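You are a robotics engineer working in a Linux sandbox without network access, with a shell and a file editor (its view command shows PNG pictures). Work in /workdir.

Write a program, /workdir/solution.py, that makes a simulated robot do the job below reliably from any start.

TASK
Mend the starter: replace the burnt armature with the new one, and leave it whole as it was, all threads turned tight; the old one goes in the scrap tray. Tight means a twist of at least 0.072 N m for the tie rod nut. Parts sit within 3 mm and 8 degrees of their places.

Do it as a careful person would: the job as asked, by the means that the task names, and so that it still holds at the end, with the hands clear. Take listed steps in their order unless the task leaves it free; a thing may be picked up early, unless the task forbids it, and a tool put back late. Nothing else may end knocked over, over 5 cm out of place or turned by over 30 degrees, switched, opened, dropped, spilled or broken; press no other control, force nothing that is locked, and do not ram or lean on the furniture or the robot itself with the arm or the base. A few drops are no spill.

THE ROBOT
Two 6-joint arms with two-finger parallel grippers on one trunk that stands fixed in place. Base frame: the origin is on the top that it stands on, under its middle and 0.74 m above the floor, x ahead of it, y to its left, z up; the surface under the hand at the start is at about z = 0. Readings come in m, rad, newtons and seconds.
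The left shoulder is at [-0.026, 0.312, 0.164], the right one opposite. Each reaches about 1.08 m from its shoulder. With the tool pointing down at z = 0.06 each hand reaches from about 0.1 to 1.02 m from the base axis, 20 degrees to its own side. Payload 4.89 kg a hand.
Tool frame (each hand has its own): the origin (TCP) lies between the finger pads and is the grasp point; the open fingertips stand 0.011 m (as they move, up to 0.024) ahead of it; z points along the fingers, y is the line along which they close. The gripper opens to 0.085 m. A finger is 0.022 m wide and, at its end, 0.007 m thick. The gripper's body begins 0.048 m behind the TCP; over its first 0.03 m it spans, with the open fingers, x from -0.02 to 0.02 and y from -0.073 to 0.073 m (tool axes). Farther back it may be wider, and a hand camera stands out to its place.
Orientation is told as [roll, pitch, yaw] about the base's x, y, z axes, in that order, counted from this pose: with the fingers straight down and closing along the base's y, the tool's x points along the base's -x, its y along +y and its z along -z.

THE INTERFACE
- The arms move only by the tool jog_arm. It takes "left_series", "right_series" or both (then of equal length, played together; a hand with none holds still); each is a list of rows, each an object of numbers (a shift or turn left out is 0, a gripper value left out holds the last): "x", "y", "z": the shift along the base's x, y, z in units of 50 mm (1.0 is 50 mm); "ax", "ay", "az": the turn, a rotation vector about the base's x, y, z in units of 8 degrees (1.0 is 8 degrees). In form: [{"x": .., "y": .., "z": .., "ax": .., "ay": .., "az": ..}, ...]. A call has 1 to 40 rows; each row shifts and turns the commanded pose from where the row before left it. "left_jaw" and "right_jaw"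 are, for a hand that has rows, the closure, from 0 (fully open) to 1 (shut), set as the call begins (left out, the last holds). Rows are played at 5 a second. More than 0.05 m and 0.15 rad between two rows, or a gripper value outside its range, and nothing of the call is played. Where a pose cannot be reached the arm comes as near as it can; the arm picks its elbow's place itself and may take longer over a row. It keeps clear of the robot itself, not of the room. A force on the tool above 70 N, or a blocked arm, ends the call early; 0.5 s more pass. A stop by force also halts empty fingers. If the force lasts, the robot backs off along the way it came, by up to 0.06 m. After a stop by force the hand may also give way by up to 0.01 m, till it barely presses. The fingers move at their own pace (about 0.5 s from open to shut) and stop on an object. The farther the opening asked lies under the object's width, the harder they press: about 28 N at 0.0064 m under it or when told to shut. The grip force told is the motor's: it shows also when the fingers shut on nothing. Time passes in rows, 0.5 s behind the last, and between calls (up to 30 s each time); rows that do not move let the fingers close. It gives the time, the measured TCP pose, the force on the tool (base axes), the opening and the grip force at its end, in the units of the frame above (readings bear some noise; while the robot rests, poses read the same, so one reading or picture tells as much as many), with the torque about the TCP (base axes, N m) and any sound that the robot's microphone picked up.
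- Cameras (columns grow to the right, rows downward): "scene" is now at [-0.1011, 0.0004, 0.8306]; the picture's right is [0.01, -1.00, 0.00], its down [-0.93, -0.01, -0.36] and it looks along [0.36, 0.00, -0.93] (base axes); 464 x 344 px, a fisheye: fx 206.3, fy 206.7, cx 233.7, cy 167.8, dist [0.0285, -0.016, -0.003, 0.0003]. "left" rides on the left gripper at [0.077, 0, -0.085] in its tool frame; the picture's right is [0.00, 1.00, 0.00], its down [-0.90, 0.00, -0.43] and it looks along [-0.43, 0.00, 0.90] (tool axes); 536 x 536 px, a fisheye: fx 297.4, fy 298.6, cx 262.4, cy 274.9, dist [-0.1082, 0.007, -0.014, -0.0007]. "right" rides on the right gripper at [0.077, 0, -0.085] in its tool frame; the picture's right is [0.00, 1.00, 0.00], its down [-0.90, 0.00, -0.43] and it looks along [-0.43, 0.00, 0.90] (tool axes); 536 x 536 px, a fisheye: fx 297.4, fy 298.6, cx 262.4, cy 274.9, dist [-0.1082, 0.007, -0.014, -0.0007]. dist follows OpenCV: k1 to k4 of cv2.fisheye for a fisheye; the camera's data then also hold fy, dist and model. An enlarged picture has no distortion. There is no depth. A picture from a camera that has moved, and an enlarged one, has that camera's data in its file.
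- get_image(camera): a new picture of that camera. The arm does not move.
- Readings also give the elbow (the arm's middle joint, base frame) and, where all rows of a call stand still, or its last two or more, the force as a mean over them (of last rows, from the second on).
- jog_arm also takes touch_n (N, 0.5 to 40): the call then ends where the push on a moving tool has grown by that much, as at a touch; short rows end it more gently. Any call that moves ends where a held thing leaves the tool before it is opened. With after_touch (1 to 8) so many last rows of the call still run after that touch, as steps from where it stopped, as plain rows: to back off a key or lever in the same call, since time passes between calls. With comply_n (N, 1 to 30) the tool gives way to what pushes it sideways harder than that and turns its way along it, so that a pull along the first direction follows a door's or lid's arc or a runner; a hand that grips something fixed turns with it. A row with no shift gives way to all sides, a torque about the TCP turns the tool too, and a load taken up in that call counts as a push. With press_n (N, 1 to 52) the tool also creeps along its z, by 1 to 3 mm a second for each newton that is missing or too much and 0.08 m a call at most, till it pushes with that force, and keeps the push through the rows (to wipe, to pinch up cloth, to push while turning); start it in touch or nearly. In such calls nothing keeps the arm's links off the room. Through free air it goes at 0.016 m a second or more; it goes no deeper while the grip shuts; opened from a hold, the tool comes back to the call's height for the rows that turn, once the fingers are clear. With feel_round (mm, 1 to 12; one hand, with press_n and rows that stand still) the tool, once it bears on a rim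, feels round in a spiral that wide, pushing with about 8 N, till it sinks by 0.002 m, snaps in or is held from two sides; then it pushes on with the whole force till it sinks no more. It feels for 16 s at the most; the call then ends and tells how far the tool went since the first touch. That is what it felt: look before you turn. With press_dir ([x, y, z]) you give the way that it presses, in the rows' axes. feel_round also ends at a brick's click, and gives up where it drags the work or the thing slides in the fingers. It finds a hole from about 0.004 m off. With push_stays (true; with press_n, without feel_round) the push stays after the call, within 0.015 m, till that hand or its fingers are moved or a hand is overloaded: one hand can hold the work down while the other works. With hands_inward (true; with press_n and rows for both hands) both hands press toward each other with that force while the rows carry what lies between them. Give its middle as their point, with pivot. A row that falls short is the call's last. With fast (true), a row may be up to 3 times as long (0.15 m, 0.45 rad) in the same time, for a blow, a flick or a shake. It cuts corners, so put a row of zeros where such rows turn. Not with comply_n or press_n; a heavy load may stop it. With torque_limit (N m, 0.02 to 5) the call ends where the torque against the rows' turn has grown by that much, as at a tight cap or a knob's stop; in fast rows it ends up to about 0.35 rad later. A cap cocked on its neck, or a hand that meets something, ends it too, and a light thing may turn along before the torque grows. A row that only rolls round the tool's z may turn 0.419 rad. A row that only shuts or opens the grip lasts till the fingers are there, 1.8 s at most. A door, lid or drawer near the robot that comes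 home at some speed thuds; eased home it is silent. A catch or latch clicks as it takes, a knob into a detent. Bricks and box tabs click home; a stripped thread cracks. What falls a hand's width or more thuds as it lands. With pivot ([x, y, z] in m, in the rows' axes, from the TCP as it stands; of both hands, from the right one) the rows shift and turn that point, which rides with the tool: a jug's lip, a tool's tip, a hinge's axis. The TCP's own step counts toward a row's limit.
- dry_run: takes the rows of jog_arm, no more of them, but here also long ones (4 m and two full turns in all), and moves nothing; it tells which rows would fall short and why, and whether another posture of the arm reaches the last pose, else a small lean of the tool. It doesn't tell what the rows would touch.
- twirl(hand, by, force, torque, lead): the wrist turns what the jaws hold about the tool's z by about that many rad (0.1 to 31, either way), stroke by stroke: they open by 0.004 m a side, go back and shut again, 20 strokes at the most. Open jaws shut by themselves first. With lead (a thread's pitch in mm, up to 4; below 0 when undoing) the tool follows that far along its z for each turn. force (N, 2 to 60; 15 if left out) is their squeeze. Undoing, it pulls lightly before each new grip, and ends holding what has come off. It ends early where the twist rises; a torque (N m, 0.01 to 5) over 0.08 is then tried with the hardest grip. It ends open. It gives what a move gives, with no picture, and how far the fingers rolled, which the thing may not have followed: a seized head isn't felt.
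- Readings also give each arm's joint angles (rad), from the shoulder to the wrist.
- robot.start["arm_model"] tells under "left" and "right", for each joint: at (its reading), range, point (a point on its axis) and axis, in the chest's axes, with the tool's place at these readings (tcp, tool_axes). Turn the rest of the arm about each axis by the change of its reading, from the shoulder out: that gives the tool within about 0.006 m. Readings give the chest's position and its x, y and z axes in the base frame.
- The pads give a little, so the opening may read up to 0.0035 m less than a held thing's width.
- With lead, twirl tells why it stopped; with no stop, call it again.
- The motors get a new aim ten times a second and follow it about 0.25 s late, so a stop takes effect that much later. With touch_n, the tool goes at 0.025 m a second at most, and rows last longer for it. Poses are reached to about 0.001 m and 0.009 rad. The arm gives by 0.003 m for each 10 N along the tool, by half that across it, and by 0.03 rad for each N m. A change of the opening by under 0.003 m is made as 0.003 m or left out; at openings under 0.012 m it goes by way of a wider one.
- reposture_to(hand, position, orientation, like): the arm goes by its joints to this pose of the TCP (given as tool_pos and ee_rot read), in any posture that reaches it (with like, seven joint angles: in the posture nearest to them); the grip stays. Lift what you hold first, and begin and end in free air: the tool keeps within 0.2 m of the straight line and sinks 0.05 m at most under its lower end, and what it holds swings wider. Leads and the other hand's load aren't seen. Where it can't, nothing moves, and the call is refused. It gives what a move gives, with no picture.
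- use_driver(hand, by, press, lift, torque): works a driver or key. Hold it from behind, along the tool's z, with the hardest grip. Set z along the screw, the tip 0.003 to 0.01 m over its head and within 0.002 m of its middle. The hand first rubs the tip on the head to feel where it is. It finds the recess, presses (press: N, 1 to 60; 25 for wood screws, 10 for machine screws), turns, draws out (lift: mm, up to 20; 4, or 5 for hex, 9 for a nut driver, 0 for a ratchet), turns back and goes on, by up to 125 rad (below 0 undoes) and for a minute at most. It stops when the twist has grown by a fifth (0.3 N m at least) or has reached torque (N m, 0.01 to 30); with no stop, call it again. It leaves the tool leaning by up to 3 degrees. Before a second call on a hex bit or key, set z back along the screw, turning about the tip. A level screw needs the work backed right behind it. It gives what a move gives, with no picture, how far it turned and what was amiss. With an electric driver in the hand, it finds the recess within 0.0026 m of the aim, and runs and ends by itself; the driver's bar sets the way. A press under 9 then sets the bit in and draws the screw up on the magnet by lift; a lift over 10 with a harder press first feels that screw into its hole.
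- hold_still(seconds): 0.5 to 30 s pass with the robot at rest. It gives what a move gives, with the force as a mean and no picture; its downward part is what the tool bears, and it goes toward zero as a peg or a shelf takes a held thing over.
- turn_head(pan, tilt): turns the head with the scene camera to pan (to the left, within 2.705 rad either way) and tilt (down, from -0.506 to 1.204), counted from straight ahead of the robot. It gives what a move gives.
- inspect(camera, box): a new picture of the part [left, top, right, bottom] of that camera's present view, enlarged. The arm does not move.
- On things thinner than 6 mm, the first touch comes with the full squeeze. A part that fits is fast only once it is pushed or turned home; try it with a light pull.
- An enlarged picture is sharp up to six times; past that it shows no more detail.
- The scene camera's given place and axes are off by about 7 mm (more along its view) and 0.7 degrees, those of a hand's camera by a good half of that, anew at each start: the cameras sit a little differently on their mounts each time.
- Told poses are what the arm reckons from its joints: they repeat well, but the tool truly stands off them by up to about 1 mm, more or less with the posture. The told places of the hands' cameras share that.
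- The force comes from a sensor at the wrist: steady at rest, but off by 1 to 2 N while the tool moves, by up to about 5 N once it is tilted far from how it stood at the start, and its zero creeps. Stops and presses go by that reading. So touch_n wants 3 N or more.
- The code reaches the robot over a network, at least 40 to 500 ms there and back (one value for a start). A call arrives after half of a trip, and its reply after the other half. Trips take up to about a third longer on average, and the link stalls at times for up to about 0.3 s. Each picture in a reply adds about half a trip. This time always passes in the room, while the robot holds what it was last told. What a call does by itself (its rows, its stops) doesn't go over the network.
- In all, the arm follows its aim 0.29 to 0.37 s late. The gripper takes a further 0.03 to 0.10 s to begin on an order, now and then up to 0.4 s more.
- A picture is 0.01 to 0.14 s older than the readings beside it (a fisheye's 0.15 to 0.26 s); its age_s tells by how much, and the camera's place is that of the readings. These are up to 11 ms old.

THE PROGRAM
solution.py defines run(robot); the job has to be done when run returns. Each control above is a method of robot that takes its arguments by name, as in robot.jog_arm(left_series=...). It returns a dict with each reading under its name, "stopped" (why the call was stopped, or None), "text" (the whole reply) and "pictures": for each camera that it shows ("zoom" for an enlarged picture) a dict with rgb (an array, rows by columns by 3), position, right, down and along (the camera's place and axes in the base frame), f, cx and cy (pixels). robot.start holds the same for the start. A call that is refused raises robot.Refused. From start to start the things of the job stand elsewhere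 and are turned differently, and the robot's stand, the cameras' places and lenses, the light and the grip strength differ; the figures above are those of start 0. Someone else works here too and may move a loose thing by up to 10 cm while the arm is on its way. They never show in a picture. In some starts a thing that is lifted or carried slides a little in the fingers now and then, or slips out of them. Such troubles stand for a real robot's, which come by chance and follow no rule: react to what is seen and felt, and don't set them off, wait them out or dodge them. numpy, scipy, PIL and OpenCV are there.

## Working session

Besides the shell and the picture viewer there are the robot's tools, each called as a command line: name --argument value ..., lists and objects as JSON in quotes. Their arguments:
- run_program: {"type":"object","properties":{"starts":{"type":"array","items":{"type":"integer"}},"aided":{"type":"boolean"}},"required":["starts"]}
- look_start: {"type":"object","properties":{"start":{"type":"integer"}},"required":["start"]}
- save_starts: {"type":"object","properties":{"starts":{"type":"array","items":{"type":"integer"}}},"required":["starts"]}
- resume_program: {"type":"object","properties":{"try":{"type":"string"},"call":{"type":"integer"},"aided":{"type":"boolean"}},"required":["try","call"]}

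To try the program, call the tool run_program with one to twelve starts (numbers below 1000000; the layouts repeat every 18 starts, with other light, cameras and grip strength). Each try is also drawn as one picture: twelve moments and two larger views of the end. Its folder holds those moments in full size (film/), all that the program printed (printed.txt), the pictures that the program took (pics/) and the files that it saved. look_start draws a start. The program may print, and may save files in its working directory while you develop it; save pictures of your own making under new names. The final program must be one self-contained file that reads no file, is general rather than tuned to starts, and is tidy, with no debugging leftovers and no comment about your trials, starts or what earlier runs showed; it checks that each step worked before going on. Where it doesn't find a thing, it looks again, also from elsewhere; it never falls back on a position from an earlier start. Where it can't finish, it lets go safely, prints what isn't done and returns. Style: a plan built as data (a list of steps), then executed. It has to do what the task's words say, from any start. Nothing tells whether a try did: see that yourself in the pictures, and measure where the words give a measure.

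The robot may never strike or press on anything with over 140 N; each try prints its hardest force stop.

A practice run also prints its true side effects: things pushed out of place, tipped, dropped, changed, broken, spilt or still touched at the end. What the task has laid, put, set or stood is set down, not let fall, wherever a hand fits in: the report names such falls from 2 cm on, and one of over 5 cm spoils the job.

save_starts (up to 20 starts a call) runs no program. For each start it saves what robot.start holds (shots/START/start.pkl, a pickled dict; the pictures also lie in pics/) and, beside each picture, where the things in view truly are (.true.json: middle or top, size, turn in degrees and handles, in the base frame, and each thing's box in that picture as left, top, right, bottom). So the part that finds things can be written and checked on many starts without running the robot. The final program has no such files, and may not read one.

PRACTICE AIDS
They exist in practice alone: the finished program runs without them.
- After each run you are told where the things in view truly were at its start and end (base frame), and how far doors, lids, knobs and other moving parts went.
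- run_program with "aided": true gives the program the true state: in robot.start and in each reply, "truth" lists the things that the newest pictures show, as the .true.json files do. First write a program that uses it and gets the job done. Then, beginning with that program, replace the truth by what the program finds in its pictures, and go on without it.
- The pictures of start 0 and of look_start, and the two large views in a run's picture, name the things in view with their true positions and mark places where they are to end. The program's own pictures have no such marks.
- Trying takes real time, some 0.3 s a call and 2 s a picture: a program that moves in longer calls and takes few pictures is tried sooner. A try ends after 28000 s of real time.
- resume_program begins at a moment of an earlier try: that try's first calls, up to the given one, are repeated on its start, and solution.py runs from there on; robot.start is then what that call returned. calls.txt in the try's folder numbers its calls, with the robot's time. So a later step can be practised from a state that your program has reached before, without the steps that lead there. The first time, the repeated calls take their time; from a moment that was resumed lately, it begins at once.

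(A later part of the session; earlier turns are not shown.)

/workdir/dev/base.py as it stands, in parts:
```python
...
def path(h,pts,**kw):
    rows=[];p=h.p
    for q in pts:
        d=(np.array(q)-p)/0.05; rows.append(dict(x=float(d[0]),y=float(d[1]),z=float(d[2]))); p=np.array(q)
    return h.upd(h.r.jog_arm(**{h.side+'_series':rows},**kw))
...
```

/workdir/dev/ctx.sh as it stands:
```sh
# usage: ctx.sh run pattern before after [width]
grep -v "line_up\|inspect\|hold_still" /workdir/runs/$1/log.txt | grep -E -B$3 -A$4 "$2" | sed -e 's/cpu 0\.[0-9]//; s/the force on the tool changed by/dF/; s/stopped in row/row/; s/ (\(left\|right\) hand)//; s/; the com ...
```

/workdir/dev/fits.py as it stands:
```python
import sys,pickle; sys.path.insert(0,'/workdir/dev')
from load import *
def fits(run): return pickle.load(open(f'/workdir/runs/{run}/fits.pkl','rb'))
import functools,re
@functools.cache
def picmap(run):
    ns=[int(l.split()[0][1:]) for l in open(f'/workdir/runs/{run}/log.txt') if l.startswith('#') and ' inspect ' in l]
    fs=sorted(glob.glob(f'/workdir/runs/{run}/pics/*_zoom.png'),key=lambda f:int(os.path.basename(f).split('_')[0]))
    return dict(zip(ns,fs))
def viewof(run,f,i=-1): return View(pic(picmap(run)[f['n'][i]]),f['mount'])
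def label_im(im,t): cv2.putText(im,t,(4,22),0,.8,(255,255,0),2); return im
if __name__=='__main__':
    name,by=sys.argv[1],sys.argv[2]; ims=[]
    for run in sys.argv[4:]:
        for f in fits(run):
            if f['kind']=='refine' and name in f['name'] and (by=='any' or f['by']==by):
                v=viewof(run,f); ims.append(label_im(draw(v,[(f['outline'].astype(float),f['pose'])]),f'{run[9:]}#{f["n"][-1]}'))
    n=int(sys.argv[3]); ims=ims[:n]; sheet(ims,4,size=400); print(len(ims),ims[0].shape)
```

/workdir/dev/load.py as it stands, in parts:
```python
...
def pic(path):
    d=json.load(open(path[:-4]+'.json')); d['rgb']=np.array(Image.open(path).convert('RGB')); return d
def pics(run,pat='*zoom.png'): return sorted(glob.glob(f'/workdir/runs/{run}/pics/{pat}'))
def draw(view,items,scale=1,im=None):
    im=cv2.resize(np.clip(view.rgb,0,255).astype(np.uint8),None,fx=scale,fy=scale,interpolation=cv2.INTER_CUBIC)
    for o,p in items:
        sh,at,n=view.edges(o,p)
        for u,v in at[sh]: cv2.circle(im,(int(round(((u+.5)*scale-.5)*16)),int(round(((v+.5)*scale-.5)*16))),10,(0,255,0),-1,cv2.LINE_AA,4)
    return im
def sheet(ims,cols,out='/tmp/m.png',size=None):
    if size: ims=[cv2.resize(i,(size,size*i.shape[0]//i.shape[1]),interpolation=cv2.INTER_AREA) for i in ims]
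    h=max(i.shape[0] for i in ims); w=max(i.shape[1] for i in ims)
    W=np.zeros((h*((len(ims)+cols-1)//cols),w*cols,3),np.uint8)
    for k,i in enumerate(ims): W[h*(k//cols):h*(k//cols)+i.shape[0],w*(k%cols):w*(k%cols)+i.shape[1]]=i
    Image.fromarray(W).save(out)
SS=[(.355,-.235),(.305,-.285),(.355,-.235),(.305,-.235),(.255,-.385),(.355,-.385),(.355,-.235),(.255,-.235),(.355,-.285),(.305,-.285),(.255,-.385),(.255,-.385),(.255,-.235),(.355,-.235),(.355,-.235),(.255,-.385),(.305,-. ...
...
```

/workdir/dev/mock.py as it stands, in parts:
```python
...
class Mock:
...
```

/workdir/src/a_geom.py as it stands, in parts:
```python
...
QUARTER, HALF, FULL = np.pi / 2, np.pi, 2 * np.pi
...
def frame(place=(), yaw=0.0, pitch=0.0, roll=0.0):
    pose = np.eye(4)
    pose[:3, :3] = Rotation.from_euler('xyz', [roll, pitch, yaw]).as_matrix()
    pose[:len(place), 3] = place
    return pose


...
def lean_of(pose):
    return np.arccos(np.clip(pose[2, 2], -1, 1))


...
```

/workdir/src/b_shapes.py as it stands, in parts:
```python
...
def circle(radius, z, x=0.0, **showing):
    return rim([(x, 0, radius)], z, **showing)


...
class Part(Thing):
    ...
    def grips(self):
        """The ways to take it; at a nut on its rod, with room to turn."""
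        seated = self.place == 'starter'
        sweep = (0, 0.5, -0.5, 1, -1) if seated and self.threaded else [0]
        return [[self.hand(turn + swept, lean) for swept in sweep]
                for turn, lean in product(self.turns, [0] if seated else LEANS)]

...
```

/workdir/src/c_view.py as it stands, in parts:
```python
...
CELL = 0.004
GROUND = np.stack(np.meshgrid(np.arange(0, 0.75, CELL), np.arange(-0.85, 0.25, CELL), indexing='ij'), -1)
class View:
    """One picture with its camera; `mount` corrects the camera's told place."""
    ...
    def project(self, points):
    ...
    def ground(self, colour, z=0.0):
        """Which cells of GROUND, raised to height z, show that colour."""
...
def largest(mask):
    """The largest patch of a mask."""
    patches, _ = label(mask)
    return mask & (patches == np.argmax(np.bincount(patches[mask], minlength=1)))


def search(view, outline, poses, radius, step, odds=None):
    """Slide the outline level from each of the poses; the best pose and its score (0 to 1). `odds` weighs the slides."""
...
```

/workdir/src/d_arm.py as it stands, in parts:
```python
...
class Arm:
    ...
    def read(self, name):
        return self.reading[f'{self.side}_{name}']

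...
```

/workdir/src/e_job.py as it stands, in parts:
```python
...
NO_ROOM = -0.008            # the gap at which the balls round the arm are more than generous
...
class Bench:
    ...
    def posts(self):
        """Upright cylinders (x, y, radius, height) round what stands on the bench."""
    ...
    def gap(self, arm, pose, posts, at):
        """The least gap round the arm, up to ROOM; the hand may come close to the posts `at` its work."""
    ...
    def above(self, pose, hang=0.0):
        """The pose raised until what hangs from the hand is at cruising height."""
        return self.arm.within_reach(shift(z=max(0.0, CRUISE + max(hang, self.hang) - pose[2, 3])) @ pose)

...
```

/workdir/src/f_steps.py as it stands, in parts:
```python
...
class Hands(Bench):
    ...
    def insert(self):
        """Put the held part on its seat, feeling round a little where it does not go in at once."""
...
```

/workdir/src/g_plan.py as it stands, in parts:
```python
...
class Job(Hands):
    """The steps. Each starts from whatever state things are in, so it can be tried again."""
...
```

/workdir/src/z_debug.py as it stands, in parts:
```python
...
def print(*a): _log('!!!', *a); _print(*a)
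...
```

```bash
cd /workdir; cat > dev/drops.py <<'E'
# every natural drop: part, height of the part before, and how it came to rest
import sys,re,glob,collections
C=collections.defaultdict(list); N=0
for f in sorted(glob.glob('/workdir/runs/0[1-9]*/log.txt')):
    if len(sys.argv)>1 and not any(a in f for a in sys.argv[1:]): continue
    L=open(f).read().split('\n'); part=''; N+=1
    for i,l in enumerate(L):
        if l.startswith('=== STEP'): m=re.search(r"\['(.*)'\]",l); part=m[1] if m else ''
        if l.startswith('#') and 'left the tool' in l and part:
            key='tie rod nut' if 'nut' in part else part
            hand=[float(v) for v in re.search(r'\[([-\d.]+) ([-\d.]+) ([-\d.]+) y',l).groups()]
            T=[]
            for k in L[i+1:i+70]:
                if 'jaws<grasp' in k or 'jaws<take' in k or k.startswith('=== STEP'): break
                T+=re.findall(key+r' \[([-\d.]+), ([-\d.]+)\] y[-\d.]+ l(\d+) z([-\d.]+)',k)
            T=[t for t in T if not('nut' in key and t[3]=='0.128' and t[2]=='0' and len(T)>1)]
            t=T[-1] if T else None
            C[key].append('%s:h%.0f'%(f.split('/')[3].replace('_start','/')[1:],hand[2])+(' d%.0f l%s z%.0f'%(((1e3*float(t[0])-hand[0])**2+(1e3*float(t[1])-hand[1])**2)**.5,t[2],1e3*float(t[3])) if t else ' ?'))
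print(N,'runs')
for k,v in C.items(): print(k,len(v),'; '.join(v))
E
python3 dev/drops.py; grep -l "no longer there" runs/*/log.txt | tr '\n' ' '
```

```text
28 runs
brush plate 7 12/0:h149 ?; 12/11:h188 d12 l69 z48; 16/22:h185 d9 l0 z0; 16/22:h132 d14 l0 z0; 16/23:h146 d2 l0 z0; 17/2:h138 d1 l0 z93; 18/7:h78 d13 l0 z0
tie rod nut 5 16/15:h184 d5 l0 z0; 16/18:h183 d5 l0 z0; 17/6:h87 d2 l0 z0; 18/12:h184 d1 l0 z0; 18/5:h140 d3 l0 z0
end cover 5 16/15:h79 d137 l169 z-5; 16/15:h76 d23 l180 z0; 16/22:h55 d12 l0 z0; 17/2:h161 d16 l0 z0; 18/5:h124 d69 l0 z0
new armature 3 16/26:h258 d49 l90 z-4; 17/13:h160 d1 l0 z0; 18/4:h201 d4 l0 z0
runs/016_start15/log.txt runs/017_start1/log.txt runs/017_start9/log.txt runs/018_start0/log.txt 
```

```bash
cd /workdir; python3 dev/brief.py 018_start0 run_down | cut -c1-200; python3 dev/brief.py 018_start8 "fit ..end" | cut -c1-200 | head -5; grep "inspect" runs/018_start0/log.txt | awk '{n=substr($1,2)+0} n>540 && n<640 {printf "%s %s; ", $1,substr($3,9,12)}'
```

```text
018_start0 
run_down [first nut] e548(332 -138 18 y28 l90) e552(331 -138 18 y21 l90) e556(332 -139 18 y27 l90) !first nut is no longer there
   e572(332 -127 12 y-60 l90) e580(416 -105 5 y86 l90) e588(316 -183 0 y37 l0) e596(332 -138 17 y28 l90) e600(332 -138 17 y28 l90) e603(332 -138 17 y28 l90) e611(331 -127 5 y-60 l90) e619(416 -104 5 y
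   e651(332 -139 18 y28 l90) e659(410 -97 5 y1 l90) e667(317 -184 10 y-2 l0) e675(332 -138 15 y28 l90) e679(330 -135 15 y21 l90) e687(331 -126 5 y-60 l90) e695(411 -99 12 y15 l90) e703(316 -184 -3 y38
   e763(332 -138 21 y28 l90) e767(331 -138 21 y21 l90) e771(331 -138 21 y21 l90) e779(332 -139 18 y28 l90) !first nut is no longer there
   e795(332 -127 15 y-60 l90) e803(418 -104 18 y86 l90) e811(316 -184 10 y-23 l0) e819(316 -170 15 y100 l90) e827(332 -127 14 y-59 l90) e835(316 -184 -3 y-22 l0) e843(347 -140 24 y-159 l90) e847(332 -
   e875(331 -126 5 y-60 l90) e883(411 -97 12 y0 l90) e891(419 -105 5 y100 l90) e899(439 -105 18 y87 l90) e902(444 -105 18 y93 l90) e906(444 -104 18 y93 l90) e911(442 -104 14 y92 l90) G(l25 w0.0) !jaws
   e928(473 -88 12 y-174 l90) e936(425 -98 15 y100 l90) e944(464 -96 5 y86 l90) e947(464 -97 5 y86 l90) e950(465 -96 5 y92 l90) !first nut is no longer there
   e966(464 -97 15 y86 l90) e969(464 -96 15 y87 l90) e972(464 -97 15 y87 l90) !first nut is no longer there
   !run_down first nut; run_down second nut;
  
018_start8 
fit [end cover] e476(175 -156 24 y116 l180) e479(175 -156 24 y116 l180) e482(175 -156 24 y116 l180) e485(175 -156 24 y116 l180) e490(175 -155 27 y115 l180) G(l0 w55.6) T(175 -155 y115 l180 z0) !jaws m
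   e510(175 -156 24 y115 l180) e513(175 -156 24 y116 l180) e516(175 -156 24 y116 l180) e519(175 -156 24 y116 l180) e524(175 -155 27 y115 l180) G(l0 w55.6) !jaws missed end cover
   e546(175 -156 24 y116 l180) e549(175 -156 24 y115 l180) e552(175 -156 24 y116 l180) e555(175 -156 24 y115 l180) e560(175 -155 27 y115 l180) G(l0 w55.6) !jaws missed end cover
   e580(175 -155 24 y116 l180) e584(175 -155 24 y116 l180) e587(175 -155 24 y116 l180) e590(175 -155 24 y116 l180) e595(175 -155 27 y115 l180) G(l0 w55.6) !jaws missed end cover
#544 look<hunt<fi; #548 look<examine; #552 look<examine; #556 look<examine; #561 sight<turn_o; #568 look<hunt<fi; #572 look<examine; #576 look<hunt<fi; #580 look<examine; #584 look<hunt<fi; #588 look<examine; #592 look<hunt<fi; #596 look<examine; #600 look<examine; #603 look<examine; #607 look<hunt<fi; #611 look<examine; #615 look<hunt<fi; #619 look<examine; #623 look<hunt<fi; #627 look<examine; #631 look<hunt<fi; #635 look<examine; 
```

```bash
cd /workdir; cat > dev/o.py <<'E'
# pictures with the fitted outline: size run:n,n ...
import sys; sys.path.insert(0,'/workdir/dev')
from fits import *
ims=[]
for a in sys.argv[3:]:
    run,ns=a.split(':'); F=fits(run)
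    for n in ns.split(','):
        raw=n.endswith('r'); n=int(n.rstrip('r')); v=View(pic(picmap(run)[n])); fs=[f for f in F if f['n'][-1]==n and f['outline'] is not None]; items=[]
        if fs and not raw: v.mount=fs[-1]['mount']; items=[(fs[-1]['outline'].astype(float),fs[-1]['pose'])]
        ims.append(label_im(draw(v,items),f'{run[9:]}#{n}'))
sheet(ims,int(sys.argv[2]),size=int(sys.argv[1]))
E
python3 dev/o.py 330 4 018_start0:140r,140,548,561r,561,572 018_start8:485,490
```

```text
(no output)
```

View /tmp/m.png

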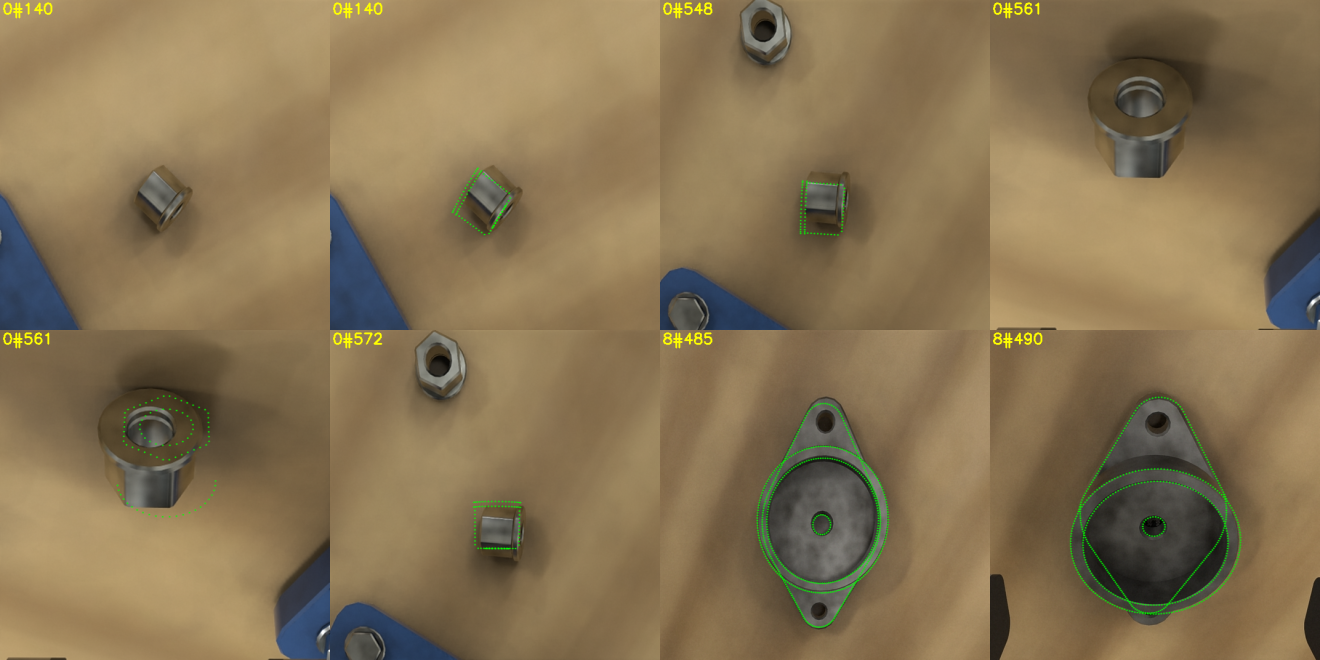

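```bash
cd /workdir; sh() { grep -v "search\|DRY\|inspect\|hold_still" runs/$1/log.txt | grep -m1 -B$3 "$2" | sed 's/jog_arm series=/n/; s/; the commanded.*//; s/the force on the tool changed by/dF/; s/ Mz[-0-9.]*//' | cut -c1-150; echo; }; sh 018_start8 "jaws missed the end cover" 6; sh 018_start7 "PROBE trouble the jaws missed the brush" 8; sh 018_start0 "PROBE trouble the fingers" 5; grep -A14 "STEP upset1 \['end" runs/018_start8/log.txt | grep "straddle\|grasp" | cut -c1-150;  grep -A60 "STEP upset1 \['end" runs/018_start8/log.txt | grep "straddle<_\|grasp\|lower\|release\|_upset<step jog" | cut -c1-170
```

```text
#495 t1155 line_up<straddle<take n1 [174.5 -155.4 67.6 y-65.5 l0.2] F[-0.2, -0.5, -0.4] w0.0848 g0.0
#496 t1159 straddle<take<set_aside n12,ouch_n=5 [175.1 -155.3 31.0 y-65.5 l0.1] F[0.1, -1.0, 0.0] w0.0848 g0.0
#497 t1160 line_up<straddle<take n1 [175.1 -155.3 31.1 y-65.5 l0.1] F[-0.2, -0.9, 0.3] w0.0848 g0.1
#498 t1161 line_up<straddle<take n1 [174.8 -155.3 32.3 y-65.5 l0.1] F[-0.3, -0.9, -0.2] w0.0848 g0.1
#499 t1162 jaws<grasp<take<set_aside n3,ft_jaw=0.365 [174.8 -155.2 32.7 y-65.5 l0.1] F[-0.3, -0.3, 1.0] w0.0556 g3.1
   TRUE end cover [0.175, -0.155] y115.0 l180 z0.0
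!!! fit: the jaws missed the end cover

   TRUE end cover [0.131, -0.091] y-66.0 l0 z0.0
#308 t741 line_up<straddle<_upset n1 [236.2 -90.5 35.6 y-144.7 l64.9] F[0.7, -0.9, -0.5] w0.076 g0.0
   TRUE end cover [0.13, -0.09] y-66.0 l0 z0.0
#309 t742 line_up<straddle<_upset n1 [236.2 -90.5 35.5 y-144.8 l64.9] F[1.0, -0.9, -1.1] w0.076 g0.0
#310 t743 line_up<straddle<_upset n1 [235.5 -91.3 36.8 y-144.7 l64.9] F[0.8, -0.4, -0.5] w0.076 g0.0
#311 t744 line_up<straddle<_upset n1 [237.1 -91.1 35.6 y-144.8 l64.9] F[0.7, -1.3, -0.4] w0.076 g0.1
#312 t745 line_up<straddle<_upset n1 [237.1 -91.1 35.6 y-144.8 l64.9] F[1.0, -1.1, -0.6] w0.076 g0.0
#313 t747 jaws<grasp<_upset<step n3,ft_jaw=0.388 [235.7 -91.4 35.7 y-144.8 l64.9] F[0.8, -0.8, -0.7] w0.052 g0.1
PROBE trouble the jaws missed the brush plate

#320 t855 travel<_upset<step n4 [287.0 -56.3 55.5 y-137.9 l65.2] F[-0.5, -1.6, -1.4] w0.0759 g0.0
#322 t857 line_up<straddle<_upset n1 [287.0 -56.3 55.7 y-138.0 l65.1] F[-0.3, -1.5, -1.1] w0.0759 g0.1
#323 t858 line_up<straddle<_upset n1 [286.5 -57.2 55.7 y-138.1 l65.1] F[-0.4, -1.3, -1.7] w0.0759 g0.2
#324 t859 line_up<straddle<_upset n1 [286.5 -57.2 55.8 y-138.0 l65.1] F[-0.4, -1.3, -1.4] w0.0759 g0.0
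#325 t862 straddle<_upset<step n12,ouch_n=5 [288.1 -57.3 35.6 y-138.1 l64.9] F[-0.1, -1.2, -2.0] w0.0759 g0.0 STOP stopped in row 9 (left hand): dF as
PROBE trouble the fingers met something on their way to the brush plate

#232 t696 line_up<straddle<_upset jog_arm series=1 [211.1 -229.1 59.0 y-64.7 l54.9] F[-0.8, 0.0, 1.9] Mz-0.16 w0.0852 g0.0
#233 t699 straddle<_upset<step jog_arm series=12,ouch_n=5 [211.0 -228.9 24.4 y-64.7 l55.0] F[-0.7, -0.1, 2.1] Mz-0.16 w0.0852 g0.1
#234 t701 jaws<grasp<_upset<step jog_arm series=3,ft_jaw=0.365 [211.0 -229.0 24.6 y-64.7 l54.9] F[-0.9, -0.1, 2.2] Mz-0.21 w0.058 g21.1
#235 t706 grasp<_upset<step jog_arm series=17,ouch_n=6.0 [211.1 -228.8 90.3 y-64.7 l54.9] F[-0.4, 0.1, 0.0] Mz-0.12 w0.058 g21.3
#229 t692 travel<_upset<step jog_arm series=8,ft_jaw=0.0 [206.5 -209.1 181.7 y-64.7 l54.6] F[-1.0, 0.0, 2.0] Mz-0.2 w0.0852 g0.0
#230 t694 travel<_upset<step jog_arm series=4 [210.5 -229.7 58.8 y-64.7 l55.1] F[-0.5, -0.3, 1.7] Mz-0.14 w0.0852 g0.0
#232 t696 line_up<straddle<_upset jog_arm series=1 [211.1 -229.1 59.0 y-64.7 l54.9] F[-0.8, 0.0, 1.9] Mz-0.16 w0.0852 g0.0
#233 t699 straddle<_upset<step jog_arm series=12,ouch_n=5 [211.0 -228.9 24.4 y-64.7 l55.0] F[-0.7, -0.1, 2.1] Mz-0.16 w0.0852 g0.1
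#234 t701 jaws<grasp<_upset<step jog_arm series=3,ft_jaw=0.365 [211.0 -229.0 24.6 y-64.7 l54.9] F[-0.9, -0.1, 2.2] Mz-0.21 w0.058 g21.1
#235 t706 grasp<_upset<step jog_arm series=17,ouch_n=6.0 [211.1 -228.8 90.3 y-64.7 l54.9] F[-0.4, 0.1, 0.0] Mz-0.12 w0.058 g21.3
#236 t710 _upset<step jog_arm series=15 [198.0 -201.7 92.2 y-64.6 l54.6] F[0.5, -0.4, -1.0] Mz0.0 w0.058 g21.6
#237 t718 lower<_upset<step jog_arm series=40,ouch_n=5.0 [197.6 -202.3 59.6 y-64.7 l54.6] F[0.8, -0.6, 0.9] Mz-0.01 w0.058 g21.7 STOP stopped in row 36 (left hand): the f
#238 t719 jaws<release<_upset<step jog_arm series=3,ft_jaw=0.153 [197.6 -202.3 59.6 y-64.7 l54.6] F[0.8, -0.7, 0.7] Mz0.0 w0.0724 g0.2
#239 t723 release<_upset<step jog_arm series=13 [197.8 -202.3 180.5 y-64.7 l54.6] F[0.2, -0.2, 0.4] Mz0.02 w0.0724 g0.1
#249 t738 travel<_upset<step jog_arm series=2,ft_jaw=0.0 [174.3 -155.4 180.0 y-64.3 l0.5] F[0.0, -0.6, -0.3] Mz0.0 w0.0852 g0.1
#250 t740 travel<_upset<step jog_arm series=3 [175.3 -155.5 64.4 y-64.3 l0.4] F[-0.2, -0.8, -0.1] Mz0.0 w0.0852 g0.0
```

```bash
cd /workdir; cat > dev/reachmap.py <<'E'
import sys; sys.path.insert(0,'/workdir/dev')
sys.argv,args=sys.argv[:1]+['none'],sys.argv[1:]
from offline import *
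ims=[]
for run in args:
    k=int(run.split('start')[1])%18; v=View(pic(pics(run)[0])); j=Job(mock.Mock(k)); j.leaflets=np.zeros((0,2))
    j.starter.pose=frame(SS[k],QUARTER); wood=largest(v.ground('wood')); j.wall=GROUND[wood][:,1].min()
    j.parts['new armature'].place='tray'; p=j.parts['first nut']; p.place='loose'
    at=v.project(np.dstack([GROUND,np.zeros(GROUND.shape[:2])])).astype(np.float32)
    im=cv2.resize(cv2.remap(v.rgb,at,None,cv2.INTER_LINEAR).astype(np.uint8),None,fx=3,fy=3)
    for x in np.arange(0.0,.5,.025):
        for y in np.arange(-.6,.15,.025):
            p.pose=frame((x,y)); best=-1
            for a in j.arms:
                j.arm=a; posts=j.posts()
                for w in sorted(p.grips(),key=lambda w:lean_of(w[0])):
                    r=j.gap(a,w[0],posts,p.middle)
                    if r>NO_ROOM: r=min(r,j.gap(a,j.above(w[0]),posts,p.middle))
                    best=max(best,r)
                    if best>.005: break
                if best>.005: break
            c=(0,255,0) if best>.005 else (255,255,0) if best>NO_ROOM else (255,0,0)
            cv2.circle(im,(int((y+.85)/CELL*3),int(x/CELL*3)),3,c,-1)
    ims.append(im[:420,130:790][::-1,::-1].copy())
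sheet(ims,2)
E
time python3 dev/reachmap.py 018_start4 018_start12; grep -v "search\|inspect\|hold_still" runs/018_start4/log.txt | grep -B4 -A6 "right arm fell short" | cut -c1-330
```

```text
   refine starter [253.4 -384.1 -3.1 y89.9 l0.4]  
#773 t1794 travel<calibrate<use jog_arm series=13,ht_jaw=0.0 [258.3 -387.0 190.3 y-90.2 l0.0] F[0.3, 0.4, 0.1] Mz-0.01 w0.0851 g0.0
   refine starter [254.9 -387.2 -3.2 y89.8 l0.3]  
#776 t1796 travel<calibrate<use jog_arm series=3,ht_jaw=0.0 [257.8 -408.6 189.8 y-90.3 l0.1] F[0.9, 0.8, 0.3] Mz-0.01 w0.0851 g0.0 TEXT right hand out of reach, approached as far as the arm can: row 1 (row 1: the arm would meet the robot's body; short by 0.006 m and 0.0 rad)
!!! run_down: the right arm fell short
#778 t1799 jaws<recover jog_arm series=3,ht_jaw=0.0 [257.8 -408.6 189.9 y-90.3 l0.0] F[0.6, 1.1, 0.4] Mz-0.01 w0.0851 g0.1
#779 t1800 recover jog_arm series=1 [257.8 -408.6 189.9 y-90.3 l0.0] F[0.7, 0.8, 0.4] Mz-0.02 w0.0851 g0.2
#781 t1803 travel<look<calibrate jog_arm series=7 [314.1 -444.4 269.7 y-44.9 l0.3] F[0.2, 0.7, -0.1] Mz-0.02 w0.0851 g0.0
   DRY use right hand would fall short: row 7, 8 (row 7: the arm would meet the robot's body; short by 0.004 m and 0.035 rad; no clear postur
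#792 t1811 travel<calibrate<use jog_arm series=19,ht_jaw=0.0 [257.1 -387.1 189.7 y179.8 l0.1] F[0.5, 0.1, 0.7] Mz0.0 w0.0851 g0.2
   refine starter [253.4 -384.0 -2.8 y89.8 l0.3]  
real	0m14.278s
user	0m13.984s
sys	0m0.163s
```

```bash
cd /workdir; ls; wc -l src/*.py; cat build.sh
```

```text
build.sh
dev
pics
runs
shots
solution.py
src
src_v16
src_v17
start0
   91 src/a_geom.py
  205 src/b_shapes.py
  173 src/c_view.py
  160 src/d_arm.py
  302 src/e_job.py
  288 src/f_steps.py
  187 src/g_plan.py
   73 src/z_debug.py
 1479 total
cd /workdir; if [ "$1" = final ]; then cat src/[a-y]_*.py > solution.py; else cat src/*.py > solution.py; fi; python3 -m py_compile solution.py && wc -l solution.py; rm -rf __pycache__
```

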